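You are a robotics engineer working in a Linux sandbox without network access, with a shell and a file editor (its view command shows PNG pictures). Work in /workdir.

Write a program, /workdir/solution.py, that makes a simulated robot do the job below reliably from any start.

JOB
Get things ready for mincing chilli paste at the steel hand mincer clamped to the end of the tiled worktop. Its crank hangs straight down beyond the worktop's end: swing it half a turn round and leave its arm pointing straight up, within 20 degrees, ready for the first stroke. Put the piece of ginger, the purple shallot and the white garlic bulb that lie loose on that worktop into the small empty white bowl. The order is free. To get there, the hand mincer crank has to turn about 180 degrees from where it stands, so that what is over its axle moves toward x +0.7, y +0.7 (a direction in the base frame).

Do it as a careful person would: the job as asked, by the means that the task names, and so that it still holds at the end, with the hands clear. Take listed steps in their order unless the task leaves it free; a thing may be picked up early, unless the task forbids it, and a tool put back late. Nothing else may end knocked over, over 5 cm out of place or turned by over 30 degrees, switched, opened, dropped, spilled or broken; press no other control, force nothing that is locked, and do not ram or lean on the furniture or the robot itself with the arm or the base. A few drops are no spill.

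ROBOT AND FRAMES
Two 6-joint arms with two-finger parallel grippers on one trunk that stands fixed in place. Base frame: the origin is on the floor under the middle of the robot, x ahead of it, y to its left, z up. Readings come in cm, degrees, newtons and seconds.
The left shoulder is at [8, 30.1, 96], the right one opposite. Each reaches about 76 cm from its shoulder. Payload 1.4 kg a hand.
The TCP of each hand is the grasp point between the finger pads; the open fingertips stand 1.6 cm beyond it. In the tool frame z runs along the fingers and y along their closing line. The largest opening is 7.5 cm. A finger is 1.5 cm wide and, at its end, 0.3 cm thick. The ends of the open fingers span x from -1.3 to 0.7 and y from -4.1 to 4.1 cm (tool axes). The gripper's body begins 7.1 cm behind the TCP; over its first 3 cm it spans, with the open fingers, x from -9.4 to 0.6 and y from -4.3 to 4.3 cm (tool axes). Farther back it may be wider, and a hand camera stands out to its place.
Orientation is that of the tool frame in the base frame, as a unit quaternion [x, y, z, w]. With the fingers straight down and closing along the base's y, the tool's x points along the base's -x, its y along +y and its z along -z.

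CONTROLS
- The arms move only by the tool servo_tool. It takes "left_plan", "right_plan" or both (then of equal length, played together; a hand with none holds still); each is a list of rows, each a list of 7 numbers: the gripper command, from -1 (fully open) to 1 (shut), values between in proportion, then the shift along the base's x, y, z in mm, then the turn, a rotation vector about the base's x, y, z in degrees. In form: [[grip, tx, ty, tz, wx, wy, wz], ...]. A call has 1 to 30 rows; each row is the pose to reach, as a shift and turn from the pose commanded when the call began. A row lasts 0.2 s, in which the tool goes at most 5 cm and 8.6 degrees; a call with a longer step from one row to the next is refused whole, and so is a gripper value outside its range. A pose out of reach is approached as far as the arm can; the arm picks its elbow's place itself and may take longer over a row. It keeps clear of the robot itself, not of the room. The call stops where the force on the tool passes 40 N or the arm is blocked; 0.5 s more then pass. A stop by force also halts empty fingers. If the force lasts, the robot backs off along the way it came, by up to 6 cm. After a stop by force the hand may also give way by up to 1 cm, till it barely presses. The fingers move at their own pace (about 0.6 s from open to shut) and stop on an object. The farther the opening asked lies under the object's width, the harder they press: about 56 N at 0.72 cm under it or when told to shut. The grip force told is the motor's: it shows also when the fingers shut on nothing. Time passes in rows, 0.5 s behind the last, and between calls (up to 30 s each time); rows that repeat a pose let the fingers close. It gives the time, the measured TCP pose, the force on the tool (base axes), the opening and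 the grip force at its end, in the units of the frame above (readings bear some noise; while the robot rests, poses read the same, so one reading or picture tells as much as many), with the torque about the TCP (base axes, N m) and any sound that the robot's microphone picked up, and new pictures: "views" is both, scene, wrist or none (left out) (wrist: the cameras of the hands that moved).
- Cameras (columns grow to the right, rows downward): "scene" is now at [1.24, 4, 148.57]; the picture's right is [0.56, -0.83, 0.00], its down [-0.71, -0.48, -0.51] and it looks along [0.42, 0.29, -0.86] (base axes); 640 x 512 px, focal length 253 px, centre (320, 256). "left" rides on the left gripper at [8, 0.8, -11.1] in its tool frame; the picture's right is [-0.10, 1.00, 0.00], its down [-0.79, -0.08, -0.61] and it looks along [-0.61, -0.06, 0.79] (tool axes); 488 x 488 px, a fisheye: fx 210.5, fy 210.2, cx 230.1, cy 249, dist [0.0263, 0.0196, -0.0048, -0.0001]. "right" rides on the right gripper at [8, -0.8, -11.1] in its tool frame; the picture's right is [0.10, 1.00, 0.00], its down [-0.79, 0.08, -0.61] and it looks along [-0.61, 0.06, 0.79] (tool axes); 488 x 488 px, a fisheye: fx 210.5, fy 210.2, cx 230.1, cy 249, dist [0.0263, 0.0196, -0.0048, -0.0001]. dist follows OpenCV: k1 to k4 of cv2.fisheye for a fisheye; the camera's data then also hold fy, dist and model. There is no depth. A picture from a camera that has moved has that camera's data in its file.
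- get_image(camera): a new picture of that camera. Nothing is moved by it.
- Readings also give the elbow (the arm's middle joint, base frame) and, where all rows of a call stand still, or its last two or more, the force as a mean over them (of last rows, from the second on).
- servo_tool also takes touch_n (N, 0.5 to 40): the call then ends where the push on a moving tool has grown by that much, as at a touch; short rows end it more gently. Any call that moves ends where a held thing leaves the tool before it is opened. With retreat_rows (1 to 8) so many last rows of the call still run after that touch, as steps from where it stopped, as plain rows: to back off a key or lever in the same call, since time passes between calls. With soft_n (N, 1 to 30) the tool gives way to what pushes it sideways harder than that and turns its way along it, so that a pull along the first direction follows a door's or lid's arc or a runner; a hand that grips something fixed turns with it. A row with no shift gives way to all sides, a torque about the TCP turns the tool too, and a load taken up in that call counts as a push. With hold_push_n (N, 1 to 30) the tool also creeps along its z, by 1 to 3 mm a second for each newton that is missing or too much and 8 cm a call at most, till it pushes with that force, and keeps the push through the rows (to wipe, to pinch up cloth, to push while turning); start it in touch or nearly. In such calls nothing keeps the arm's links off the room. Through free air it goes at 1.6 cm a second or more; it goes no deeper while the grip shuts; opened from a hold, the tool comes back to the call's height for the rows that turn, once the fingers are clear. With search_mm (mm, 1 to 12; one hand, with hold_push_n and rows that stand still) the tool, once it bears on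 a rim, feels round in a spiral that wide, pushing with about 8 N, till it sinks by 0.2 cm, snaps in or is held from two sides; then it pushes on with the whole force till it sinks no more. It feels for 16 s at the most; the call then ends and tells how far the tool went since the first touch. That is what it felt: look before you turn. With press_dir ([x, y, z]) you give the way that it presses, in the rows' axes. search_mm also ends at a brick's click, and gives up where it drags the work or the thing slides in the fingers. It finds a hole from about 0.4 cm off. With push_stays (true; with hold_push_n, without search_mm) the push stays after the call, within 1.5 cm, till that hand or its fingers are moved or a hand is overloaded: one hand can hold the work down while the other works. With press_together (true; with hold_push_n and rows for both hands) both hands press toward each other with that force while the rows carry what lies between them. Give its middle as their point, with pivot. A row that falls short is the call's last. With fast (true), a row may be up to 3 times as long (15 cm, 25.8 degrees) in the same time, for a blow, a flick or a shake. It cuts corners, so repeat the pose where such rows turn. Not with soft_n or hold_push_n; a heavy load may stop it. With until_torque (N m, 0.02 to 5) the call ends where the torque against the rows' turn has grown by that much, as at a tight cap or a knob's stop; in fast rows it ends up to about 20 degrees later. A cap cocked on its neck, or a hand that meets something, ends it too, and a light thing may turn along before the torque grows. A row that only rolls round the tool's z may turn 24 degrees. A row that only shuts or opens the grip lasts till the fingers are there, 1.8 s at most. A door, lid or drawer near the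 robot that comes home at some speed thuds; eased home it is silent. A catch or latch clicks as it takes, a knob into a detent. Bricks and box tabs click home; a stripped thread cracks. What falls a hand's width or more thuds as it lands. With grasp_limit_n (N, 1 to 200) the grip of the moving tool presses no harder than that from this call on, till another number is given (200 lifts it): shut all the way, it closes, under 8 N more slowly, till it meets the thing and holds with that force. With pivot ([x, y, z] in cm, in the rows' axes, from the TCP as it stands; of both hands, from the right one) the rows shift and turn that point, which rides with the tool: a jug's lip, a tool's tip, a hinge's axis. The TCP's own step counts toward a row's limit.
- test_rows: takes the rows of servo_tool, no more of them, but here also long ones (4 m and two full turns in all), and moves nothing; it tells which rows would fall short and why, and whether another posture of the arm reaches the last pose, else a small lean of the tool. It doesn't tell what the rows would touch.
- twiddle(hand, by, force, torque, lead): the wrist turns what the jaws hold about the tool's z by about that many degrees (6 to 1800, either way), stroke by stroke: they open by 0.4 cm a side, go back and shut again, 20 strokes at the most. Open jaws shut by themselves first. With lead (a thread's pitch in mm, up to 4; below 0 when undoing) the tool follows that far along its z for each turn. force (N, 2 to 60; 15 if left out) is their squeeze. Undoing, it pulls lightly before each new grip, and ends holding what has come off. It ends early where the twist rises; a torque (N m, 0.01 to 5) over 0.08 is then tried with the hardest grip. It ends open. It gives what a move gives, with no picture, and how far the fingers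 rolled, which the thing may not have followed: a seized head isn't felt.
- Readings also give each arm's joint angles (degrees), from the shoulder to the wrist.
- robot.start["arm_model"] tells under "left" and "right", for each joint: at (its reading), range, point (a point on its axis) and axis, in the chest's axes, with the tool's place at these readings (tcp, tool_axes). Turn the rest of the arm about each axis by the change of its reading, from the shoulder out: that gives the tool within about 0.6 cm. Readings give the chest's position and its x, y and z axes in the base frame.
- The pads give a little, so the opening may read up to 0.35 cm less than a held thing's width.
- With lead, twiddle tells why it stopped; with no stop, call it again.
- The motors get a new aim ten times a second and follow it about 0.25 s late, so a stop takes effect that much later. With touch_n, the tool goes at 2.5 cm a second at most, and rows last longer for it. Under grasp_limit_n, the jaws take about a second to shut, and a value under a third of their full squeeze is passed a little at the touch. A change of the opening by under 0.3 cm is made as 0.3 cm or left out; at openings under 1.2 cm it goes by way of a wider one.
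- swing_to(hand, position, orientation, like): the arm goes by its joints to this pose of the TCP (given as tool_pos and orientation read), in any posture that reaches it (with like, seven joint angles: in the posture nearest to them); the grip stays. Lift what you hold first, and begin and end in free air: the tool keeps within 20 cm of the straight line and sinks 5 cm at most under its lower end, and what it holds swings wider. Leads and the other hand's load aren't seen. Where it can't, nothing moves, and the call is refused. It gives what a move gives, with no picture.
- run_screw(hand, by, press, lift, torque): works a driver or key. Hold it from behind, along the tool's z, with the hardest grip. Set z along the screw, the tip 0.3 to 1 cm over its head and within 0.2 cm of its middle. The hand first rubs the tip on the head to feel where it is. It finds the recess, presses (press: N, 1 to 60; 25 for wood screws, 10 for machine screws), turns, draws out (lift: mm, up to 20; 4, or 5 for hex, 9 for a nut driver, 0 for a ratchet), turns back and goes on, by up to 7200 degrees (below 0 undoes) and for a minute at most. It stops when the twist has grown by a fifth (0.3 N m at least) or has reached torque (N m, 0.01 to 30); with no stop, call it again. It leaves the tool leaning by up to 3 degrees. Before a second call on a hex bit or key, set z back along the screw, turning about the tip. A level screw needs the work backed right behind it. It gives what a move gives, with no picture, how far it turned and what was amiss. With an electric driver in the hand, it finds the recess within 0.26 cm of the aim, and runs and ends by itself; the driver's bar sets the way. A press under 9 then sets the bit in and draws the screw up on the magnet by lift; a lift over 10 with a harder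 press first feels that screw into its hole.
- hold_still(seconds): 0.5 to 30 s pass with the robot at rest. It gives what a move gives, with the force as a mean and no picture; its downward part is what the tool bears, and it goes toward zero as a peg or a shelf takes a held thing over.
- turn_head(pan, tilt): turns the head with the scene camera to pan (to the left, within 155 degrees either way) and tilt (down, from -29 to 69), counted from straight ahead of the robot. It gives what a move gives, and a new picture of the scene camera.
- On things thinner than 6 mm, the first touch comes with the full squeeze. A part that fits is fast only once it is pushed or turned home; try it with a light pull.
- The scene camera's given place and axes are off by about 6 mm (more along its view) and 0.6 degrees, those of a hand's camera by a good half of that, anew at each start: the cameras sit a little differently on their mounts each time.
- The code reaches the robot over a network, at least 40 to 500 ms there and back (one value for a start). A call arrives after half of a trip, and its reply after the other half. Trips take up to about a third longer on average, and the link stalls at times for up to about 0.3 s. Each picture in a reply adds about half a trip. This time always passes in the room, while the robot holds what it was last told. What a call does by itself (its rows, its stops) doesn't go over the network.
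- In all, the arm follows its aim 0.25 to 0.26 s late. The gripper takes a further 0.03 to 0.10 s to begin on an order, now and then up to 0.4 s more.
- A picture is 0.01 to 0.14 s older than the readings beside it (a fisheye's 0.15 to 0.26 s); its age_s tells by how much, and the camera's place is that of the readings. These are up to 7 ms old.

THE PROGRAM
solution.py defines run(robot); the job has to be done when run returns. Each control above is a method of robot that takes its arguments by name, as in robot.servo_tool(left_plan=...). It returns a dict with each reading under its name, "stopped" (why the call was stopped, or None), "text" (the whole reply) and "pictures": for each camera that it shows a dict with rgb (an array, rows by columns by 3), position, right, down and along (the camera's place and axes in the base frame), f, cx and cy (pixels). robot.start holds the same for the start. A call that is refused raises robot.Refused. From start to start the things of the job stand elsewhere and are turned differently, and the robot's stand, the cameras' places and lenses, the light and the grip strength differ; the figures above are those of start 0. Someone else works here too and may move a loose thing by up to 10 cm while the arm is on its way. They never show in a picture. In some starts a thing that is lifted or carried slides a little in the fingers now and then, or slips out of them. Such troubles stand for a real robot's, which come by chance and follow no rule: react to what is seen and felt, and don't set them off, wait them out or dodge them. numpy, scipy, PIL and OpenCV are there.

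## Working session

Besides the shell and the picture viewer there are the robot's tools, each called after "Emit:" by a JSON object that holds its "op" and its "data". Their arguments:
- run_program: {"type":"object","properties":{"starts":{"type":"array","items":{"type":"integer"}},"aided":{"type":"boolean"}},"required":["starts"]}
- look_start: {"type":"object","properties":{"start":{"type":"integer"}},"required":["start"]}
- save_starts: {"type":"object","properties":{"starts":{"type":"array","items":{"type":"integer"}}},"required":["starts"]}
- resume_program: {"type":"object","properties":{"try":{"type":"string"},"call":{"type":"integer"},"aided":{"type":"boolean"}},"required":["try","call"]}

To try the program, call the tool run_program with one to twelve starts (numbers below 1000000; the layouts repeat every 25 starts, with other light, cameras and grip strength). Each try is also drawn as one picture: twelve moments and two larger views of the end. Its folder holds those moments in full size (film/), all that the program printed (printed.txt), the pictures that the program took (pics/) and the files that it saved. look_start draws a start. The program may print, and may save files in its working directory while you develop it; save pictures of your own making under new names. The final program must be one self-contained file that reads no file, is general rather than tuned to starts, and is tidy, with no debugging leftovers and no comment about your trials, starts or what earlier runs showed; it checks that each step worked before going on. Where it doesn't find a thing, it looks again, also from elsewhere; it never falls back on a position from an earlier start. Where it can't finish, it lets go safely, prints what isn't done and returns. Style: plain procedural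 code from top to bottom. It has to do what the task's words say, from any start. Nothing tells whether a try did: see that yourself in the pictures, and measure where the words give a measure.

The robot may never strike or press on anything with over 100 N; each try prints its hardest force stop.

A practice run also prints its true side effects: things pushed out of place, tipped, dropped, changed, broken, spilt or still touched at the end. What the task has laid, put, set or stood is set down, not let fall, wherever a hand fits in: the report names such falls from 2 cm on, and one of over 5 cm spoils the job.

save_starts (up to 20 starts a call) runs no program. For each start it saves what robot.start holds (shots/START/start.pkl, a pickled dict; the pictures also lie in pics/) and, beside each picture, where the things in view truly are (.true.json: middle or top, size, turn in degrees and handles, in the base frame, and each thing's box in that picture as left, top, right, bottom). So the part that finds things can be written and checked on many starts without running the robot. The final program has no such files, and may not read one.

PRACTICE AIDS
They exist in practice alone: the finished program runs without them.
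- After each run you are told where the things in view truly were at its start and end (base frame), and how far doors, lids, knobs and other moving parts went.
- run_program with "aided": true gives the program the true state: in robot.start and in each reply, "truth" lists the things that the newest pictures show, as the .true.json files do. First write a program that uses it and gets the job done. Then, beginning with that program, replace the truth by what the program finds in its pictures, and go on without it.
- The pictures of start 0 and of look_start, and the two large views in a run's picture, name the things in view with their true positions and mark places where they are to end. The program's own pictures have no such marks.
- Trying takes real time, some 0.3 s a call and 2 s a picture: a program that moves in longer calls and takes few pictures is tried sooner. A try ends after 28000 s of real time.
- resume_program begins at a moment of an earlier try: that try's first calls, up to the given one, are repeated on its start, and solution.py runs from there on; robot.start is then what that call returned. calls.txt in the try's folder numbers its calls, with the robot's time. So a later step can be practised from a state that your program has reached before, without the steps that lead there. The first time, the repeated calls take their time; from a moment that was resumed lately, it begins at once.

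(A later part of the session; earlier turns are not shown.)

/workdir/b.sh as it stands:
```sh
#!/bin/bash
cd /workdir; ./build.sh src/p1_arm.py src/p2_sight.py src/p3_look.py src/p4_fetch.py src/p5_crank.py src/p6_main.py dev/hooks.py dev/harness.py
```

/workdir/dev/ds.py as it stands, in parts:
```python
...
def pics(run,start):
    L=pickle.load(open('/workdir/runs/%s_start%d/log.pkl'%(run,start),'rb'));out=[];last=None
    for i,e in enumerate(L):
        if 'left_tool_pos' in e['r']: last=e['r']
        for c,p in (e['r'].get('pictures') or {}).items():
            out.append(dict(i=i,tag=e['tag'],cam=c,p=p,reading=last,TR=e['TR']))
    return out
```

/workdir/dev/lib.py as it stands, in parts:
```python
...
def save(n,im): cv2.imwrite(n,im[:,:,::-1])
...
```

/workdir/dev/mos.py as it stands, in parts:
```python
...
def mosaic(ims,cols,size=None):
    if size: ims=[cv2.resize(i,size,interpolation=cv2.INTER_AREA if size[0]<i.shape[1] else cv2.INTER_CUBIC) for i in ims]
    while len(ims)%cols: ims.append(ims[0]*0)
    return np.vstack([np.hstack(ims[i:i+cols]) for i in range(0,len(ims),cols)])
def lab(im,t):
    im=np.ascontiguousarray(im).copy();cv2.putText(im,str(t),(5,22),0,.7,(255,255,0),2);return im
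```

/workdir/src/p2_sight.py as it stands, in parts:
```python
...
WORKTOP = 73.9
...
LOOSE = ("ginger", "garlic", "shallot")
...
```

```bash
cd /workdir; cat src/p3_look.py src/p4_fetch.py
```

```text
# ---------------------------------------------------------------- looking round

SAFE_LEVEL = WORKTOP + 7.6
PARKED = {"left": ([28.0, 37.0, 99.0], 15), "right": ([26.0, -35.0, 99.0], 0)}
WITHIN_REACH = np.array([50.0, 5.0, WORKTOP]), 36
HEAD_AIMS = [(10, 54), (-5, 58), (22, 50)]
# Reach, height over the worktop, lean and roll of the hand for the views that calibrate an arm.
SURVEY_POSES = [(48, 16, 12, 85), (40, 18, 25, 0), (50, 15, 35, -85)]


def tool_points(arm, gap=None):
    """Points on a hand and on what it holds, in the tool frame."""
    parts = hand_parts(arm.gap if gap is None else gap)
    return np.vstack(parts if arm.load is None else [*parts, arm.load.points])


def carried(points, places, turns):
    """Points of the tool frame in the room, for each of many poses."""
    return places[:, None] + points @ turns.as_matrix().transpose(0, 2, 1)


def travel(job, hand, place, turn):
    """Go to a true pose by the joints, rising where the hand would dip toward what stands on the worktop."""
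    arm = job.arms[hand]
    path = np.linspace(arm.aim + arm.offsets, joints_for(hand, np.array(place), turn), 17)
    places, turns = tool_pose(hand, path)
    rise = np.maximum(SAFE_LEVEL - carried(tool_points(arm), places, turns)[..., 2].min(1), 0)
    return play(job, hand, motor_joints(job, hand, places + rise[:, None] * UP, turns), pace=2.8)


def park(job, hand):
    """Take an arm out of the head camera's view and out of the other arm's way."""
    place, heading = PARKED[hand]
    if np.linalg.norm(true_pose(job, hand)[0] - place) > 4:
        travel(job, hand, place, hand_turn(heading))


def take_view(job, camera):
    """A new picture of a camera, worked up."""
    if camera in job.arms:
        play(job, camera, [job.arms[camera].aim])
    return make_view(job, camera, job.robot.get_image(camera=camera)["pictures"][camera])


def head_view(job, pan, tilt):
    job.reading = job.robot.turn_head(pan=pan, tilt=tilt)
    return make_view(job, "scene", job.reading["pictures"]["scene"])


def through_bowl(job, view, ray):
    """Whether a ray goes into the bowl's opening."""
    bowl = job.things.get("bowl")
    return bowl is not None and np.linalg.norm(meet_plane(view, ray, bowl.place) - bowl.place) < KINDS["bowl"].radius - 0.4


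def is_gone(view, name, place):
    """Whether the bare worktop shows where a thing has been."""
    ground = ground_colour(view, place, 14)
    if ground is None:
        return False
    seen = bare(sample(view, view.colour - ground, grid_around(place, 0.6 * KINDS[name].radius, 0.2)))
    return np.nan_to_num(seen).mean() > 0.55


def follow_things(job, view, still_within=1.5):
    """Find again in a view what stands on the worktop, where it was or moved. Gives the names of what was seen."""
    seen = []
    for name, thing in list(job.things.items()):
        place = np.r_[job.marks[thing.mark].place[:2], WORKTOP + KINDS[name].level]
        sight = spot(view, name, place, 13 if name == "bowl" else 6 if np.isinf(still_within) else 3)
        if sight is None and np.isfinite(still_within) and is_gone(view, name, place):
            sight = spot(view, name, place, 14)
        if sight is not None and (name not in LOOSE or not through_bowl(job, view, sight.ray)):
            note_sight(job, view, name, sight, still_within)
            seen.append(name)
    return seen


def refit(job, view):
    """Calibrate with a new view, and take the places of the things in it from that view."""
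    calibrate(job)
    for name, thing in job.things.items():
        if thing.mark in view.sights:
            thing.place = meet_plane(view, view.sights[thing.mark].ray, np.array([0, 0, WORKTOP + KINDS[name].level]))


def look(job, hand):
    """Look at the worktop with a hand's camera. Gives the view and the names of what was seen."""
    view = take_view(job, hand)
    seen = follow_things(job, view)
    refit(job, view)
    return view, seen


def find_things(job, view, names):
    """Search a view for things anywhere within reach on the worktop."""
    middle, reach = WITHIN_REACH
    for name in names:
        sight = spot(view, name, middle + KINDS[name].level * UP, reach)
        if name in job.in_bowl: print("    stray", name, view.score, view.info, sight is not None)  #DBG
        if sight is not None and (name not in LOOSE or not through_bowl(job, view, sight.ray)):
            note_sight(job, view, name, sight)
            job.found.add(name)
            job.in_bowl.pop(name, None)


def map_clutter(job, view):
    """Note how far each place of the worktop is from whatever else lies on it."""
    middle, reach = WITHIN_REACH
    points = grid_around(middle + UP, reach + 12, 0.5)
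    colour = sample(view, view.colour - ground_colour(view, middle, reach), points)
    plain = cv2.morphologyEx((bare(colour) == 1).astype(np.uint8), cv2.MORPH_OPEN, np.ones((3, 3), np.uint8))
    top = np.zeros_like(plain)
    outlines = cv2.findContours(plain, cv2.RETR_EXTERNAL, cv2.CHAIN_APPROX_SIMPLE)[0]
    cv2.fillConvexPoly(top, cv2.convexHull(max(outlines, key=cv2.contourArea)), 1)
    clutter = (cv2.erode(top, np.ones((5, 5), np.uint8)) > 0) & (np.linalg.norm(colour[..., :2], axis=2) > 0.08)
    for name, thing in job.things.items():
        if name in LOOSE or name == "bowl":
            kind = KINDS[name]
            shown = meet_plane(view, view.turn.inv().apply(thing.place - view.place), middle + UP)
            for centre in (thing.place, shown):
                clutter &= np.linalg.norm((points - centre)[..., :2], axis=2) > kind.radius + kind.length / 2 + 1.8
    job.clutter = points[0, 0, :2], 0.5 * cv2.distanceTransform((~clutter).astype(np.uint8), cv2.DIST_L2, 3)


def survey_views(job, hand, middle):
    """Three views of the worktop from well above it, with the hand in quite different postures."""
    base = ARM_BASE[hand]
    toward = unit((middle - base)[:2])
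    heading = np.degrees(np.arctan2(toward[1], toward[0]))
    set_gap(job, hand, FULL_GAP)
    views = []
    for reach, height, lean, roll in SURVEY_POSES:
        travel(job, hand, np.r_[base[:2] + reach * toward, WORKTOP + height], hand_turn(heading, lean, roll * np.sign(base[1])))
        views.append(take_view(job, hand))
    return views


def ready_arm(job, hand):
    """Clear the way for an arm, and calibrate it at its first use."""
    park(job, "left" if hand == "right" else "right")
    if job.arms[hand].calibrated:
        return
    places = [thing.place for name, thing in job.things.items() if name != "plate"]
    views = survey_views(job, hand, np.mean(places, 0) if places else WITHIN_REACH[0])
    for still_within in (np.inf, 1.5):
        calibrate(job)
        for view in views:
            view.sights = {}
            follow_things(job, view, still_within)
    calibrate(job)
    for thing in job.things.values():
        thing.place = job.marks[thing.mark].place
    job.arms[hand].calibrated = True




# ---------------------------------------------------------------- into the bowl

TIP_CLEARANCE = 0.4
SQUEEZE = 20
OPENING = {"ginger": 6.8, "garlic": FULL_GAP, "shallot": 6.2}
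SIGHT_LINE = np.array([[6.0, 0.0, -7.5], [4.0, 0.0, -4.5], [2.5, 0.0, -2.5]])
# The bowl's inside: heights over the worktop at these distances from its axis.
BOWL_INSIDE = [0.0, 2.0, 3.0, 4.0, 4.8, 5.3, 5.6], [0.8, 0.9, 1.3, 2.2, 3.5, 4.7, 5.6]


def clearance(job, points, but):
    """For each set of points, the least distance to all that stands on the worktop but one thing."""
    level = points[..., 2] - WORKTOP
    room = np.full(level.shape, 10.0)
    if job.clutter is not None:
        corner, distances = job.clutter
        column, row = np.moveaxis(np.clip((points[..., :2] - corner) / 0.5, 0, len(distances) - 1).astype(int), -1, 0)
        room = np.maximum(distances[row, column], level - 3)
    for name, thing in job.things.items():
        if name != but:
            kind = KINDS[name]
            away = (points - thing.place)[..., :2]
            if kind.length:
                away -= np.clip(away @ thing.axis[:2], -kind.length / 2, kind.length / 2)[..., None] * thing.axis[:2]
            room = np.minimum(room, np.maximum(np.linalg.norm(away, axis=-1) - kind.radius, level - kind.height))
    return room.min(-1)


def raised(points, places, turns):
    """These poses, straight up at the height where all of the points pass over the bowl."""
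    return places + np.maximum(SAFE_LEVEL - carried(points, places, turns)[..., 2].min(1), 0)[:, None] * UP


def posture_cost(job, hand, places, turns, points):
    """What speaks against coming straight down to each pose: joints near their limits, the camera near the worktop."""
    margin = np.minimum(joint_margin(motor_joints(job, hand, places, turns)),
                        joint_margin(motor_joints(job, hand, raised(points, places, turns), turns)))
    camera = carried(hand_parts(0)[3], places, turns)[..., 2].min(1) - WORKTOP
    return (np.maximum(10 - margin, 0) / 8) ** 2 + np.maximum(4 - camera, 0) ** 2 + 100 * (margin < 0)


def grasp_places(job, name, turns):
    """The TCP's places for taking a thing as deep as the worktop allows, and where along the fingers it then lies."""
    axes = turns.as_matrix()
    across = -0.35 + 0.6 * np.maximum(-axes[:, 2, 0], 0)
    places = job.things[name].place - across[:, None] * axes[:, :, 0]
    tips = box_points([-0.6, 0.65], np.array([-1, 1]) * (OPENING[name] / 2 + 0.2), 1.6)
    depth = np.maximum(WORKTOP + TIP_CLEARANCE - carried(tips, places, turns)[..., 2].min(1), 0) / -axes[:, 2, 2]
    return places - depth[:, None] * axes[:, :, 2], depth


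def plan_grasp(job, hand, name, rather=None):
    """The best way for a hand to take a thing, staying with an orientation that it would rather keep."""
    axis = job.things[name].axis
    along = 0 if axis is None else np.degrees(np.arctan2(axis[1], axis[0]))
    headings = np.arange(0, 360, 12) if axis is None else np.add.outer([0, 180], np.arange(-24, 25, 6)).ravel()
    heading, lean, side = box_points(along + headings, [-24, -16, -8, 0, 8, 16, 24, 31, 38], [-15, -10, -5, 0, 5, 10, 15]).T
    turns = hand_turn(heading, lean, 0, side)
    if rather is not None:
        turns = Rotation.concatenate([turns, rather])
    axes = turns.as_matrix()
    places, depth = grasp_places(job, name, turns)
    points = np.vstack([*hand_parts(OPENING[name]), SIGHT_LINE])
    room = clearance(job, carried(points, places, turns), name)
    cost = (posture_cost(job, hand, places, turns, points) + 1.5 * np.maximum(2 - room, 0) ** 2 + 30 * (room < 0.2)
            + (axes[:, 2, 0] / 0.5) ** 2 + (axes[:, 2, 1] / 0.2) ** 2 + (np.maximum(depth - 0.6, 0) / 0.35) ** 2)
    if axis is not None:
        cost += (axes[:, :, 1] @ axis / 0.2) ** 2
    if rather is not None:
        cost += (turns * rather.inv()).magnitude() * 2
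    best = cost.argmin()
    return SimpleNamespace(cost=cost[best], place=places[best], turn=turns[best], room=room[best], depth=depth[best],
                           above=raised(points, places, turns)[best])


def held_shape(job, name, place, turn):
    """A thing's middle, its axis and points on it in the frame of a tool that has shut on it."""
    thing = job.things[name]
    middle = turn.inv().apply(thing.place - place) * [1, 0, 1]
    axis = None if thing.axis is None else unit(turn.inv().apply(thing.axis) * [1, 0.5, 1])
    return SimpleNamespace(name=name, middle=middle, axis=axis, points=thing_points(name, middle, axis))


def bowl_floor(job, points, margin):
    """The height of the bowl and of what lies in it under these points, or within a margin of them."""
    bowl = job.things["bowl"].place * [1, 1, 0]
    out = np.linalg.norm((points - bowl)[..., :2], axis=-1)
    floor = WORKTOP + np.interp(out + margin, *BOWL_INSIDE) * (out < 7.5 + margin)
    for balls in job.in_bowl.values():
        for middle, radius in balls:
            cap = radius ** 2 - np.sum((points - bowl - middle)[..., :2] ** 2, -1)
            floor = np.where(cap > 0, np.maximum(floor, middle[2] + np.sqrt(np.abs(cap))), floor)
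    return floor


def plan_release(job, hand, load, gap, rather=None):
    """The pose in which a hand sets its load down lowest in the bowl and can open and draw back there."""
    bowl = job.things["bowl"].place
    toward = bowl - ARM_BASE[hand]
    heading, lean, roll = box_points(np.degrees(np.arctan2(toward[1], toward[0])) + np.array([-30, 0, 30]),
                                     np.arange(0, 56, 7), np.arange(-130, 131, 20)).T
    turns = hand_turn(heading, lean, roll + heading - heading.mean()) if rather is None else Rotation.concatenate([rather])
    fingers = np.vstack(hand_parts(gap + 1.0))
    places = bowl - 2.5 * UP - turns.apply(load.middle)
    cost = posture_cost(job, hand, places, turns, np.vstack([fingers, load.points]))
    cost += (1 + turns.as_matrix()[:, 2, 2]) + (turns.as_matrix()[:, 2, 1] / 0.6) ** 2
    if load.axis is not None:
        cost += (turns.apply(load.axis)[:, 2] / 0.3) ** 2
    fit = np.argsort(cost)[:60]
    spots = [[0, 0]] + [[far * np.cos(at), far * np.sin(at)] for far in ([0.7] if load.axis is not None else [1.2, 2.0, 2.7])
                        for at in np.arange(12) * np.pi / 6]
    each = np.repeat(fit, len(spots))
    turns, cost = turns[each], cost[each]
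    places = places[each] + np.c_[np.tile(spots, (len(fit), 1)), np.zeros(len(each))]
    hand_points = carried(np.vstack([fingers, fingers - 3 * UP]), places, turns)
    load_points = carried(load.points, places, turns)
    rest = (bowl_floor(job, load_points, 0.1) - load_points[..., 2]).max(1)
    rise = np.maximum((bowl_floor(job, hand_points, 0.6) - hand_points[..., 2]).max(1) + 0.2, rest + 0.4)
    places = places + rise[:, None] * UP
    room = clearance(job, hand_points + rise[:, None, None] * UP, "bowl")
    cost = cost + 1.5 * rise + 1.5 * (rise - rest) + np.maximum(1.5 - room, 0) ** 2 + 30 * (room < 0.2)
    cost += 100 * (joint_margin(motor_joints(job, hand, places, turns)) < 0)
    best = cost.argmin()
    return SimpleNamespace(cost=cost[best], place=places[best], turn=turns[best], fall=(rise - rest)[best],
                           above=raised(np.vstack([fingers, load.points]), places, turns)[best])


def choose_hand(job, name):
    """The hand that can best take a thing and set it into the bowl."""
    costs = {}
    for hand, arm in job.arms.items():
        grasp = plan_grasp(job, hand, name)
        release = plan_release(job, hand, held_shape(job, name, grasp.place, grasp.turn), 2 * KINDS[name].radius)
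        costs[hand] = grasp.cost + release.cost
        print("  plan", name, hand, "%.1f %.1f room %.1f depth %.2f fall %.1f" % (grasp.cost, release.cost, grasp.room, grasp.depth, release.fall), joints_for(hand, grasp.place, grasp.turn).round(), joints_for(hand, release.place, release.turn).round())  #DBG
    return min(costs, key=costs.get)


def rise_clear(job, hand):
    """Take the hand, with what it holds, straight up over everything."""
    place, turn = true_pose(job, hand)
    above = raised(tool_points(job.arms[hand]), place[None], Rotation.concatenate([turn]))[0]
    return move_straight(job, hand, above + 0.5 * UP, turn)


def close_in(job, hand, name):
    """Bring the open fingers round a thing, looking on the way. Tells whether they got there."""
    job.arms[hand].gap = OPENING[name]
    grasp = plan_grasp(job, hand, name)
    for _ in range(4):
        if grasp.cost > 60 or not travel(job, hand, grasp.above, grasp.turn) or name not in look(job, hand)[1]:
            return False
        before, grasp = grasp, plan_grasp(job, hand, name, grasp.turn)
        if np.linalg.norm(grasp.place - before.place) < 2 and (grasp.turn * before.turn.inv()).magnitude() < 0.3:
            break
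    if grasp.cost > 60:
        return False
    place, turn, turns = grasp.place, grasp.turn, Rotation.concatenate([grasp.turn])
    if not travel(job, hand, grasp.above, turn):
        return False
    for height in (KINDS[name].height + 0.6, 0, 0):
        if not (move_straight(job, hand, place + height * UP, turn) and settle(job, hand, place + height * UP, turn, 0.12 + height / 10)):
            return False
        if name not in look(job, hand)[1]:
            return height == 0 and not is_gone(job.views[-1], name, job.things[name].place)
        before, place = place, grasp_places(job, name, turns)[0][0]
        print("  near", name, height, "shift", place - before, "off", true_pose(job, hand)[0] - place, "landmark", job.marks[job.things[name].mark].place - job.things[name].place)  #DBG
        room = clearance(job, carried(tool_points(job.arms[hand]), place[None], turns), name)[0]
        if np.linalg.norm(place - before) > 2 or room < min(grasp.room - 0.5, 0.2):
            return False
        if np.linalg.norm(true_pose(job, hand)[0] - place) < 0.25:
            return True
    return settle(job, hand, place, turn)


def holds(job, hand):
    """Whether the load is still between the fingers."""
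    return job.reading[hand + "_finger_gap"] > KINDS[job.arms[hand].load.name].radius


def see_bowl(job, hand, release):
    """Make sure of the bowl's place before going down into it, looking from ever farther off."""
    back = release.turn.apply([-3.0, 0, -3.0])
    for view_from in (release.above + back, release.above + 2 * back + 3 * UP, release.above + 10 * UP - [8, 0, 0]):
        if not travel(job, hand, view_from, release.turn) or not holds(job, hand):
            return False
        if "bowl" in look(job, hand)[1]:
            return True
    return False


def let_go(job, hand):
    """Open just enough to leave the load where it is, and draw back from it."""
    arm = job.arms[hand]
    set_gap(job, hand, job.reading[hand + "_finger_gap"] + 1.1)
    arm.load = None
    place, turn = true_pose(job, hand)
    move_straight(job, hand, place - 3 * turn.apply(UP), turn, pace=1.0)
    rise_clear(job, hand)


def note_in_bowl(job, name, middle, axis):
    """Keep where a thing lies in the bowl, as balls placed from the bowl's axis."""
    kind = KINDS[name]
    middle = middle - job.things["bowl"].place * [1, 1, 0]
    stations = [(-0.55, 0.65), (-0.28, 0.85), (0, 1), (0.28, 0.85), (0.55, 0.65)] if kind.length else [(0, 1)]
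    job.in_bowl[name] = [(middle if axis is None else middle + at * kind.length * axis, size * kind.radius) for at, size in stations]
    job.things.pop(name, None)


def look_into_bowl(job, view):
    """Note the things that a view shows inside the bowl. Gives their names."""
    if "bowl" not in job.things:
        return []
    seen = []
    for name in LOOSE:
        middle = np.r_[job.things["bowl"].place[:2], WORKTOP + 1.7 + KINDS[name].level]
        sight = spot(view, name, middle, 4, lambda points: 1)
        print("    bowl", name, view.score, view.info, None if sight is None else (sight.place - middle))  #DBG
        if sight is not None and through_bowl(job, view, sight.ray):
            note_in_bowl(job, name, sight.place, sight.axis)
            seen.append(name)
    return seen


def set_into_bowl(job, hand):
    """Carry the load over the bowl, lower it in and let go. Tells whether it was let go there."""
    load, gap = job.arms[hand].load, job.reading[hand + "_finger_gap"]
    release = plan_release(job, hand, load, gap)
    for _ in range(3):
        before = job.things["bowl"].place
        if release.cost > 60 or not see_bowl(job, hand, release):
            return False
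        if np.linalg.norm(job.things["bowl"].place - before) < 1.5:
            break
        release = plan_release(job, hand, load, gap)
    release = plan_release(job, hand, load, gap, release.turn)
    print("  release %.1f fall %.1f" % (release.cost, release.fall), release.place + release.turn.apply(load.middle) - job.things["bowl"].place)  #DBG
    if not (release.cost < 60 and travel(job, hand, release.above, release.turn) and settle(job, hand, release.above, release.turn, 0.3)
            and move_straight(job, hand, release.place, release.turn, pace=1.0) and holds(job, hand)):
        return False
    settle(job, hand, release.place, release.turn, 0.25)
    probe(job, hand, "down")  #DBG
    let_go(job, hand)
    middle = release.place + release.turn.apply(load.middle) - release.fall * UP
    note_in_bowl(job, load.name, middle, None if load.axis is None else release.turn.apply(load.axis))
    job.arms[hand].gap = FULL_GAP
    travel(job, hand, release.above + release.turn.apply([-3.0, 0, -3.0]), release.turn)
    look_into_bowl(job, look(job, hand)[0])
    probe(job, hand, "after", load.name)  #DBG
    return True


def fetch(job, name):
    """Take a thing from the worktop and set it into the bowl. Tells whether every step went well."""
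    hand = choose_hand(job, name)
    arm = job.arms[hand]
    ready_arm(job, hand)
    if not close_in(job, hand, name):
        rise_clear(job, hand)
        return False
    place, turn = true_pose(job, hand)
    arm.load = held_shape(job, name, place, turn)
    set_gap(job, hand, 0, grasp_limit_n=SQUEEZE)
    if holds(job, hand):
        del job.things[name]
        if rise_clear(job, hand) and holds(job, hand) and probe(job, hand, "lifted") and set_into_bowl(job, hand):
            return True
    if holds(job, hand):
        put_back(job, hand, place, turn)
    else:
        arm.load = None
        set_gap(job, hand, 1.5)
        rise_clear(job, hand)
    return False


def put_back(job, hand, place, turn):
    """Set the load down again where it was taken from."""
    rise_clear(job, hand)
    travel(job, hand, raised(tool_points(job.arms[hand]), place[None], Rotation.concatenate([turn]))[0], turn)
    move_straight(job, hand, place, turn, pace=1.0)
    let_go(job, hand)
```

```bash
cd /workdir; cat src/p5_crank.py src/p6_main.py dev/hooks.py dev/harness.py
```

```text
# ---------------------------------------------------------------- the crank

CRANK_RADIUS = 11.0
CRANK_TURN = hand_turn(45, 70, -90)
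CRANK_SQUEEZE = 6
GRIP_IN_TOOL = np.array([-0.8, 0.0, -2.6])
MOST_LEAD = 8.0  # cm by which the command may run ahead of the soft arm


def crank_arm(angle):
    """From the axle to the wooden grip. The angle is 0 when it hangs and grows as it swings up on the near side."""
    angle = np.radians(angle)
    return -CRANK_RADIUS * (np.multiply.outer(np.sin(angle), TO_WALL) + np.multiply.outer(np.cos(angle), UP))


def spot_grip(job, view, place, reach):
    """Look for the crank's wooden grip, which lies level along the axle, beyond all that is on the worktop."""
    edge = max((thing.place @ OFF_END for thing in job.things.values()), default=-np.inf)
    sight = spot(view, "grip", place, reach, lambda points: points @ OFF_END > edge + 4)
    return sight if sight is not None and abs(sight.axis @ OFF_END) > 0.85 else None


def crank_views(job):
    """Views of the crank with the hands clear of it, one after another: the head's, then the left hand's."""
    park(job, "right")
    travel(job, "left", [26, 0, 99], hand_turn(-45))
    yield head_view(job, 35, 50)
    for place in ([42, 36, 106], [48, 30, 104]):
        travel(job, "left", place, hand_turn(40, 45))
        yield take_view(job, "left")


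def find_axle(job):
    """Find the hanging grip, and give the place on the axle over it, or None."""
    for view in crank_views(job):
        calibrate(job)
        sight = spot_grip(job, view, np.array([58.0, 52.0, WORKTOP + KINDS["grip"].level]), 20)
        if sight is not None:
            return sight.place - crank_arm(0)
    return None


def see_crank_angle(job, axle):
    """The crank's angle as it is seen with the hands clear, or None."""
    for view in crank_views(job):
        calibrate(job)
        for rest in (180, 0):
            sight = spot_grip(job, view, axle + crank_arm(rest), 8)
            if sight is not None:
                angles = rest + np.arange(-40, 31)
                misses = np.cross(axle + crank_arm(angles) - view.place, view.turn.apply(sight.ray))
                return angles[np.linalg.norm(misses, axis=1).argmin()]
    return None


def before_grip(place, distance):
    """The TCP's place when the hand is this far short of holding a grip there."""
    return place - CRANK_TURN.apply(GRIP_IN_TOOL + distance * UP)


def take_grip(job, place):
    """Close in on the grip, crossing the rays to it from view to view, and take hold. Tells whether it is held."""
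    travel(job, "left", before_grip(place, 13) + 8 * UP, CRANK_TURN)
    weights, weighted, count = np.eye(3) / 2.0 ** 2, place / 2.0 ** 2, 0
    for distance, rise in ((13, 8), (13, -1), (7, 0)):
        if distance < 10 and not count:
            return False
        aim = before_grip(place, distance) + rise * UP
        if not move_straight(job, "left", aim, CRANK_TURN):
            return False
        view = take_view(job, "left")
        calibrate(job)
        sight = spot_grip(job, view, place, 5)
        if sight is not None:
            ray = view.turn.apply(sight.ray)
            across = (np.eye(3) - np.outer(ray, ray)) / (0.012 * np.linalg.norm(place - view.place)) ** 2
            weights, weighted, count = weights + across, weighted + across @ view.place, count + 1
            place = np.linalg.solve(weights, weighted)
        print("  grip", distance, sight is not None, view.info, (place - TR["hand mincer crank"]["handles"][0]) @ ROOM_AXES.T)  #DBG
    aim = before_grip(place, 0)
    if count < 2 or not move_straight(job, "left", aim, CRANK_TURN) or not settle(job, "left", aim, CRANK_TURN, 0.3):
        return False
    return 1.7 < set_gap(job, "left", 0, grasp_limit_n=CRANK_SQUEEZE) < 3.2


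def held_grip(job):
    place, turn = true_pose(job, "left")
    return place + turn.apply(GRIP_IN_TOOL)


def yielding(joints, force):
    """By how much the left arm's soft joints give when the tool pushes with this force, and the tool with them."""
    place = tool_pose("left", joints)[0]
    levers = (tool_pose("left", joints + 0.1 * np.eye(6))[0] - place) / np.radians(0.1)
    give = levers @ force / 100 / JOINT_STIFFNESS
    return np.degrees(give), give @ levers


def swing_crank(job, angle, goal):
    """Swing the held grip round the axle, pushing along the arc as hard as it takes. Gives the angle reached.

    The grip rolls along the fingers as it turns, so the middle of the hand's circle is tracked on the way.
    """
    arm = job.arms["left"]
    axle, doubt = held_grip(job) - crank_arm(angle), 0.1 ** 2 * np.eye(3)
    fingers = CRANK_TURN.apply(UP)
    way, push = np.sign(goal - angle), 2.0
    for _ in range(40):
        left = way * (goal - angle)
        if left < 1.5:
            break
        steps = angle + way * np.minimum([4, 8], left)
        joints = joints_for("left", before_grip(axle + crank_arm(steps), 0), CRANK_TURN)
        along = way * unit(crank_arm(steps[-1] + 90))
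        give, shift = yielding(joints[-1], along)
        push = min(push, MOST_LEAD / np.linalg.norm(shift))
        play(job, "left", joints + push * give - arm.offsets, pace=1.0)
        if job.reading["left_finger_gap"] < 1.2:
            break
        spoke = held_grip(job) - axle
        spoke -= (spoke @ OFF_END) * OFF_END
        outward = unit(spoke)
        doubt += 0.12 ** 2 * np.outer(fingers, fingers) + 0.02 ** 2 * np.eye(3)
        gain = doubt @ outward / (outward @ doubt @ outward + 0.05 ** 2)
        doubt -= np.outer(gain, outward @ doubt)
        step = gain * (np.linalg.norm(spoke) - CRANK_RADIUS)
        axle, spoke = axle + step, spoke - step
        angle = (np.degrees(np.arctan2(-spoke @ TO_WALL, -spoke @ UP)) + 90) % 360 - 90
        if TRACE: job.robot.get_image(camera="left")  #DBG
        SW.append("%.0f(%.0f):%.1f/%.1f" % (angle, TR["hand mincer crank"]["now"], push, (axle - TR["hand mincer crank"]["handles"][0]) @ TO_WALL + crank_arm(TR["hand mincer crank"]["now"]) @ TO_WALL))  #DBG
        short = np.radians(way * (steps[-1] - angle)) * CRANK_RADIUS
        push = np.clip(push + np.clip(0.6 * short / (shift @ along), -2.5, 2), -3, 14)
    play(job, "left", [read_joints(job, "left")], pace=1.0)
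    return angle


def leave_grip(job):
    """Open the hand and draw it straight back from the grip."""
    set_gap(job, "left", FULL_GAP)
    place, turn = true_pose(job, "left")
    move_straight(job, "left", place - 11 * turn.apply(UP), turn)


# ---------------------------------------------------------------- the job

def begin(robot):
    """All that the program keeps while it works."""
    job = SimpleNamespace(robot=robot, reading=robot.start, arms={}, views=[], marks=[], things={}, in_bowl={},
                          clutter=None, errors={camera: np.zeros(12) for camera in ERROR_SPREAD})
    for hand in ARM_BASE:
        place, turn = told_camera(robot.start["pictures"][hand])
        to_tool = Rotation.from_quat(robot.start[hand + "_orientation"]).inv()
        job.arms[hand] = SimpleNamespace(
            aim=read_joints(job, hand), offsets=np.zeros(6), gap=FULL_GAP, load=None, calibrated=False,
            mount=to_tool.apply(place - robot.start[hand + "_tool_pos"]), mount_turn=to_tool * turn, brightest=0, tips=[])
    return job


def unaccounted(job):
    """The bowl if it hasn't been found, and the things that are known neither on the worktop nor in the bowl."""
    return [name for name in ("bowl", *LOOSE) if name not in job.things and name not in job.in_bowl]


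def take_stock(job, view):
    """Search a view for all that isn't known on the worktop, there and in the bowl."""
    find_things(job, view, [name for name in ("bowl", "plate") if name not in job.found])
    inside = look_into_bowl(job, view)
    find_things(job, view, [name for name in LOOSE if name not in job.found and name not in inside])


def survey(job):
    """Find the bowl and the loose things anew: with the head, and what that doesn't show with the hands."""
    for hand in job.arms:
        park(job, hand)
    job.found = set()
    for pan, tilt in HEAD_AIMS:
        view = head_view(job, pan, tilt)
        calibrate(job)
        take_stock(job, view)
        job.things = {name: thing for name, thing in job.things.items() if name in job.found}
        if job.clutter is None and "bowl" in job.things:
            map_clutter(job, view)
        if not unaccounted(job):
            return
    for hand in job.arms:
        ready_arm(job, hand)
        for view in survey_views(job, hand, job.things["bowl"].place if "bowl" in job.things else WITHIN_REACH[0]):
            follow_things(job, view)
            calibrate(job)
            take_stock(job, view)
        if not unaccounted(job):
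            return


def fill_bowl(job):
    """Fetch the loose things till a fresh look shows none of them on the worktop."""
    for _ in range(8):
        survey(job)
        left_out = [name for name in LOOSE if name in job.things]
        print("survey", job.reading["clock"], list(job.things), list(job.in_bowl))  #DBG
        if not left_out or "bowl" not in job.things:
            return
        for name in left_out:
            if not fetch(job, name):
                print("FETCH FAILED", name)  #DBG
                break


def raise_crank(job):
    """Swing the crank up, and again if it doesn't stay there. Tells whether it is seen to stand up."""
    axle = find_axle(job)
    if axle is None:
        return False
    angle, goal = 0, 181.5
    for _ in range(5):
        ready_arm(job, "left")
        reached = angle
        if take_grip(job, axle + crank_arm(angle)):
            reached = swing_crank(job, angle, goal)
        leave_grip(job)
        angle = see_crank_angle(job, axle)
        print("crank", round(reached, 1), "seen", angle, "true", TR["hand mincer crank"]["now"], *SW)  #DBG
        if angle is None:
            return False
        if abs(angle - 180) <= 15:
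            return True
        if reached > 170 and abs(angle) < 90:
            # A crank that has fallen swings through and comes to rest on the side that it fell from.
            goal += 6 * np.sign(angle)
    return False


def run(robot):
    job = begin(robot)
    fill_bowl(job)
    crank_up = raise_crank(job)
    for name in LOOSE:
        if name not in job.in_bowl:
            print(f"Not done: the {name} is not in the bowl.")
    if not crank_up:
        print("Not done: the crank is not seen to point up.")

TN={'bowl':'sauce bowl','plate':'plastic dish'}
SW=[];TRACE=0;PROBE=1
def probe(job,hand,tag,name=None):
    if not PROBE: return True
    job.robot.get_image(camera=hand);load=job.arms[hand].load;name=name or load.name
    if name not in TR or 'sauce bowl' not in TR: return True
    p,R=true_pose(job,hand);T=np.array(TR[name]['centre']);B=np.array(TR['sauce bowl']['centre'])
    shift=np.r_[(job.things['bowl'].place-B)[:2],0]
    if tag=='lifted': print('  lifted',name,'gap',job.reading[hand+'_finger_gap'],'in tool',R.inv().apply(T+shift-p),'believed',load.middle,'shift',shift)
    else: print('  ',tag,name,'from bowl',np.r_[(T-B)[:2],T[2]-WORKTOP])
    return True


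# ======================= dev harness (not part of the final program)
import pickle, traceback
LOG = []
TR = {}
TAG = ['']
class Spy:
    def __init__(self, robot):
        self.r = robot; self.start = robot.start; self.Refused = robot.Refused; self.keep('start', {}, robot.start)
    def keep(self, name, kw, r):
        for t in r.get('truth') or []: TR[t['name']] = t
        LOG.append(dict(call=name, kw=kw, tag=TAG[0], r={k: v for k, v in r.items() if k != 'text'}, TR=dict(TR)))
        if r.get('stopped'): print('STOPPED', len(LOG) - 1, name, r['stopped'])
    def __getattr__(self, name):
        f = getattr(self.r, name)
        def g(*a, **kw):
            r = f(*a, **kw); self.keep(name, kw, r); return r
        return g
np.set_printoptions(suppress=True, linewidth=200, precision=2)
_run = run
def run(robot):
    try:
        _run(Spy(robot))
    except Exception:
        traceback.print_exc(); print(traceback.format_exc())
    finally:
        pickle.dump(LOG, open('log.pkl', 'wb'))
```

```bash
cd /workdir; ./b.sh
```

```text
1278 solution.py
```

Emit:
{"op": "run_program", "data": {"starts": [0], "aided": true}}

```text
start 0: the program ran to its end; ended at 62 s after 45 calls; force stops 0; side effects: none; picture: runs/016_start0/film.png
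truly, at the start (base frame, cm): hand mincer crank middle [58.4, 53.3, 79.6], turned to 0.0 degrees (shut 0.0, open 360.0); ginger middle [40.6, 16.4, 75.2], turned -30.0 degrees; sauce bowl middle [57.4, 4.9, 76.7], turned -162.0 degrees; shallot middle [41.3, 3.8, 75.4], turned 162.0 degrees; garlic middle [46.1, -2.3, 75.8], turned -40.0 degrees; chilli middle [53.2, 28.5, 74.5], turned 165.0 degrees; chilli middle [53.6, 33.8, 74.4], turned 6.0 degrees; chilli middle [58.5, 38.0, 74.5], turned -109.0 degrees
truly, at the end (base frame, cm): hand mincer crank middle [58.4, 53.3, 79.6], turned to 0.0 degrees (shut 0.0, open 360.0); ginger middle [58.4, 5.2, 76.8], turned 72.0 degrees; sauce bowl middle [57.4, 5.0, 76.7], turned -161.0 degrees; shallot middle [41.3, 3.8, 75.4], turned 162.0 degrees; garlic middle [46.1, -2.3, 75.8], turned -40.0 degrees; chilli middle [66.4, 23.7, 75.3], turned -131.0 degrees; chilli middle [68.9, 22.5, 75.2], turned 62.0 degrees; plastic dish middle [65.8, 24.7, 75.0], turned -135.0 degrees; chilli middle [65.6, 26.3, 75.3], turned 40.0 degrees; chilli middle [63.1, 27.2, 75.2], turned -150.0 degrees; chilli middle [53.2, 28.5, 74.5], turned 165.0 degrees; orange half middle [80.5, 6.2, 76.3], turned -135.0 degrees; orange half middle [82.4, 13.3, 76.3], turned -135.0 degrees; plate middle [83.4, 9.2, 75.0], turned -135.0 degrees; chilli middle [53.6, 33.8, 74.4], turned 6.0 degrees; orange half middle [87.5, 8.1, 76.3], turned -135.0 degrees
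truly, parts that move: hand mincer crank turns from 0 (shut) to 360 (open) degrees: 0 at the start, 0 to 0 on the way, 0 at the end
    bowl ginger 0.08567927 None None
    bowl garlic 0.35951617 None None
    bowl shallot 0.020119695 None None
survey 6.2 ['bowl', 'plate', 'ginger', 'garlic', 'shallot'] []
  plan ginger left 0.1 1.7 room 3.5 depth 0.70 fall 0.4 [-23.  44.  96.  40.   0.  14.] [-27.  63.  57.  41.  10.  87.]
  plan ginger right 10.4 3.4 room 5.7 depth 1.38 fall 0.4 [  61.   68.   53.   45.   13. -106.] [ 35.  67.  49.  40.  14. 107.]
  near ginger 3.3000000000000003 shift [ 0.08 -0.03  0.  ] off [-0.13 -0.04  3.25] landmark [-0.08  0.05  0.04]
  near ginger 0 shift [ 0.05 -0.07  0.  ] off [ 0.07  0.03 -0.1 ] landmark [-0.06  0.08  0.03]
  lifted ginger gap 3.46 in tool [-0.53  0.17  0.64] believed [-0.31 -0.    0.6 ] shift [1.08 0.37 0.  ]
  release 2.5 fall 0.5 [ 0.7   0.   -2.09]
   down ginger from bowl [0.8 0.3 3.3]
    bowl ginger 0.75721264 (np.float64(0.7), np.float64(0.0)) [0.89 0.21 0.  ]
    bowl garlic 0.44372398 (21, np.float64(2.04)) [-3.37 -1.58  0.  ]
    bowl shallot 0.027022485 None None
   after ginger from bowl [1.  0.2 2.9]
Traceback (most recent call last):
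  File "solution.py", line 1274, in run
    _run(Spy(robot))
    ~~~~^^^^^^^^^^^^
  File "solution.py", line 1232, in run
    fill_bowl(job)
    ~~~~~~~~~^^^^^
  File "solution.py", line 1201, in fill_bowl
    if not fetch(job, name):
           ~~~~~^^^^^^^^^^^
  File "solution.py", line 968, in fetch
    hand = choose_hand(job, name)
  File "solution.py", line 844, in choose_hand
    grasp = plan_grasp(job, hand, name)
  File "solution.py", line 766, in plan_grasp
    axis = job.things[name].axis
           ~~~~~~~~~~^^^^^^
KeyError: 'garlic'
Traceback (most recent call last):
  File "solution.py", line 1274, in run
    _run(Spy(robot))
    ~~~~^^^^^^^^^^^^
  File "solution.py", line 1232, in run
    fill_bowl(job)
    ~~~~~~~~~^^^^^
  File "solution.py", line 1201, in fill_bowl
    if not fetch(job, name):
           ~~~~~^^^^^^^^^^^
  File "solution.py", line 968, in fetch
    hand = choose_hand(job, name)
  File "solution.py", line 844, in choose_hand
    grasp = plan_grasp(job, hand, name)
  File "solution.py", line 766, in plan_grasp
    axis = job.things[name].axis
           ~~~~~~~~~~^^^^^^
KeyError: 'garlic'
```

```bash
cd /workdir; cat dev/ds.py dev/mos.py dev/lib.py; ls runs/016_start0 runs/016_start0/pics; cat dev/t2.py
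```

```text
from mos import *
def pics(run,start):
    L=pickle.load(open('/workdir/runs/%s_start%d/log.pkl'%(run,start),'rb'));out=[];last=None
    for i,e in enumerate(L):
        if 'left_tool_pos' in e['r']: last=e['r']
        for c,p in (e['r'].get('pictures') or {}).items():
            out.append(dict(i=i,tag=e['tag'],cam=c,p=p,reading=last,TR=e['TR']))
    return out
import sys
from lib import *
def mosaic(ims,cols,size=None):
    if size: ims=[cv2.resize(i,size,interpolation=cv2.INTER_AREA if size[0]<i.shape[1] else cv2.INTER_CUBIC) for i in ims]
    while len(ims)%cols: ims.append(ims[0]*0)
    return np.vstack([np.hstack(ims[i:i+cols]) for i in range(0,len(ims),cols)])
def lab(im,t):
    im=np.ascontiguousarray(im).copy();cv2.putText(im,str(t),(5,22),0,.7,(255,255,0),2);return im
import json,pickle,glob,numpy as np,cv2
from scipy.spatial.transform import Rotation as Rot
def load(path):
    p=json.load(open(path+'.json')); p={k:(np.array(v) if isinstance(v,list) else v) for k,v in p.items()}
    p['rgb']=cv2.imread(path+'.png')[:,:,::-1].copy(); return p
def axes(p): return np.array([p['right'],p['down'],p['along']],float)
def project(p,P):
    q=(np.asarray(P,float)-p['position'])@axes(p).T
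    if p.get('model')=='fisheye':
        r=np.hypot(q[...,0],q[...,1]); th=np.arctan2(r,q[...,2]); k=p['dist']
        d=th*(1+k[0]*th**2+k[1]*th**4+k[2]*th**6+k[3]*th**8)/np.maximum(r,1e-9)
        return np.stack([p['cx']+p['f']*d*q[...,0],p['cy']+p['fy']*d*q[...,1]],-1)
    z=np.maximum(q[...,2],1e-3)
    return np.stack([p['cx']+p['f']*q[...,0]/z,p['cy']+p['f']*q[...,1]/z],-1)
def ray(p,uv):
    uv=np.asarray(uv,float)
    x=(uv[...,0]-p['cx'])/p['f']; y=(uv[...,1]-p['cy'])/p.get('fy',p['f'])
    if p.get('model')=='fisheye':
        d=np.hypot(x,y); th=d.copy(); k=p['dist']
        for _ in range(10): th=d/(1+k[0]*th**2+k[1]*th**4+k[2]*th**6+k[3]*th**8)
        s=np.sin(th)/np.maximum(d,1e-9); v=np.stack([x*s,y*s,np.cos(th)],-1)
    else:
        v=np.stack([x,y,np.ones_like(x)],-1); v/=np.linalg.norm(v,axis=-1,keepdims=True)
    return v@axes(p)
def onz(p,uv,z):
    v=ray(p,uv); t=(z-p['position'][2])/v[...,2]; return p['position']+v*t[...,None]
def top(p,z,x0,x1,y0,y1,s):
    X,Y=np.meshgrid(np.arange(x1,x0,-1/s),np.arange(y1,y0,-1/s),indexing='ij')
    uv=project(p,np.stack([X,Y,np.full_like(X,z)],-1)).astype(np.float32)
    return cv2.remap(p['rgb'],uv[...,0],uv[...,1],cv2.INTER_CUBIC)
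def save(n,im): cv2.imwrite(n,im[:,:,::-1])
def tri(obs):
    A=np.zeros((3,3));b=np.zeros(3)
    for p,uv in obs:
        v=ray(p,np.array(uv,float));M=np.eye(3)-np.outer(v,v);A+=M;b+=M@p['position']
    return np.linalg.solve(A,b)
U=np.array([.7071,.7071,0]);A=np.array([-.7071,.7071,0])
runs/016_start0:
calls.txt
film
film.png
log.pkl
pics
printed.txt
solution.py

runs/016_start0/pics:
000_left.json
000_left.png
000_right.json
000_right.png
000_scene.json
000_scene.png
003_scene.json
003_scene.png
008_left.json
008_left.png
012_left.json
012_left.png
015_left.json
015_left.png
019_left.json
019_left.png
025_left.json
025_left.png
032_left.json
032_left.png
036_left.json
036_left.png
039_left.json
039_left.png
045_left.json
045_left.png
052_left.json
052_left.png
053_left.json
053_left.png
import sys,time
from ds import *
exec(open('../src/p1_arm.py').read()+open('../src/p2_sight.py').read())
np.set_printoptions(suppress=True,linewidth=200,precision=2)
TN={'bowl':'sauce bowl','plate':'plastic dish'}
def mkjob(start):
    job=SimpleNamespace(reading=start,arms={},views=[],marks=[],things={},errors={c:np.zeros(12) for c in ERROR_SPREAD})
    for h in ARM_BASE:
        p,R=told_camera(start['pictures'][h]);T=Rotation.from_quat(start[h+'_orientation']).inv()
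        job.arms[h]=SimpleNamespace(aim=read_joints(job,h),offsets=np.zeros(6),gap=FULL_GAP,load=None,mount=T.apply(p-start[h+'_tool_pos']),mount_turn=T*R,brightest=0,tips=[])
    return job
def process(s,verbose=False,run='011'):
    D=pics(run,s);job=mkjob(D[0]['reading']);TR=D[-1]['TR'];out=[]
    d=[d for d in D if d['tag']=='scene'][0];job.reading=d['reading']
    v=make_view(job,'scene',d['p'])
    for n in ['bowl','plate',*LOOSE]:
        sg=spot(v,n,np.array([50,5,WORKTOP+KINDS[n].level]),33)
        t=np.array(TR[TN.get(n,n)]['centre'])
        if sg: note_sight(job,v,n,sg)
        if verbose or sg is None or np.linalg.norm((sg.place-t)[:2])>2: print(s,'scene',n,v.score,v.info,None if sg is None else ((sg.place-t)[:2],round(sg.doubt,2)))
    for h in('left','right'):
        vs=[]
        for d in D:
            if d['cam']==h and d['tag'].startswith('survey'): job.reading=d['reading'];vs.append(make_view(job,h,d['p']))
        calibrate(job)
        for reach,still in((6,np.inf),(4,1.5)):
            for k,v in enumerate(vs):
                v.sights={}
                for n in list(job.things):
                    sg=spot(v,n,np.r_[job.marks[job.things[n].mark].place[:2],WORKTOP+KINDS[n].level],reach)
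                    if sg: note_sight(job,v,n,sg,still)
                    t=np.array(TR[TN.get(n,n)]['centre'])
                    if verbose and reach==4: print(s,h,k,n,v.score,v.info,None if sg is None else ((sg.place-job.marks[job.things[n].mark].place)[:2],round(sg.doubt,2)))
            calibrate(job)
    return job,D,TR
if __name__=='__main__':
  for s in map(int,sys.argv[1:]) if sys.argv[1:] else range(12):
    t0=time.time();job,D,TR=process(s,len(sys.argv)==2)
    print(s,'t %.1f'%(time.time()-t0),'marks',len(job.marks),'sights',[len(v.sights) for v in job.views],'tips',[len(a.tips) for a in job.arms.values()],'rms %.2f max %.1f'%(2*np.sqrt((job.cost**2).mean()),2*abs(job.cost).max()),' '.join('%s%s'%(n[:2],(job.marks[t.mark].place-np.r_[TR[TN.get(n,n)]['centre'][:2],WORKTOP+KINDS[n].level]).round(1)) for n,t in job.things.items()))
```

```bash
cd /workdir/dev; python3 -c "
from ds import *
D=pics('016',0)
ims=[lab(d['p']['rgb'],d['i']) for d in D if d['cam']=='left'][4:]
save('/tmp/a.png',mosaic(ims,4))
"
```

```text
(no output)
```

View /tmp/a.png

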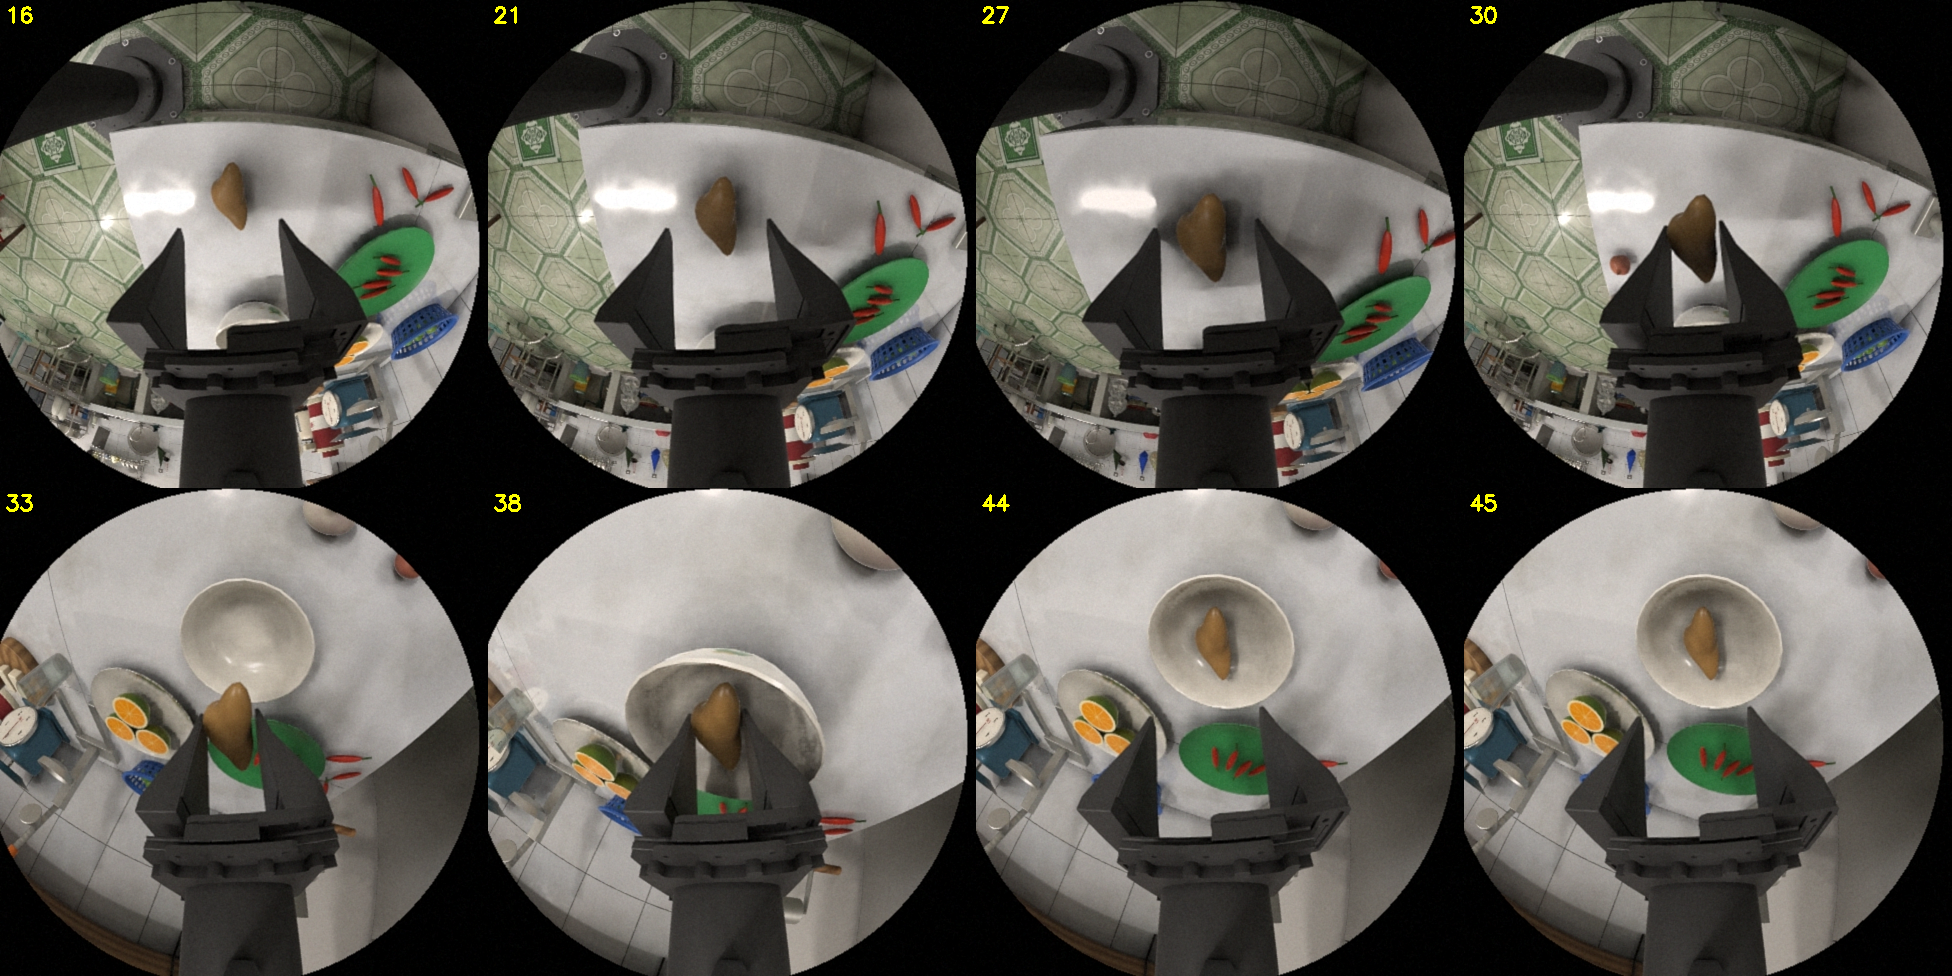

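```bash
cd /workdir; python3 - <<'E'
import re
p='src/p4_fetch.py';s=open(p).read()
s=s.replace('''    seen = []
    for name in LOOSE:
        middle = np.r_[job.things["bowl"].place[:2], WORKTOP + 1.7''','''    seen = []
    for name in [name for name in LOOSE if name not in job.things]:
        middle = np.r_[job.things["bowl"].place[:2], WORKTOP + 1.7''')
open(p,'w').write(s)
E
./b.sh
```

```text
1278 solution.py
```

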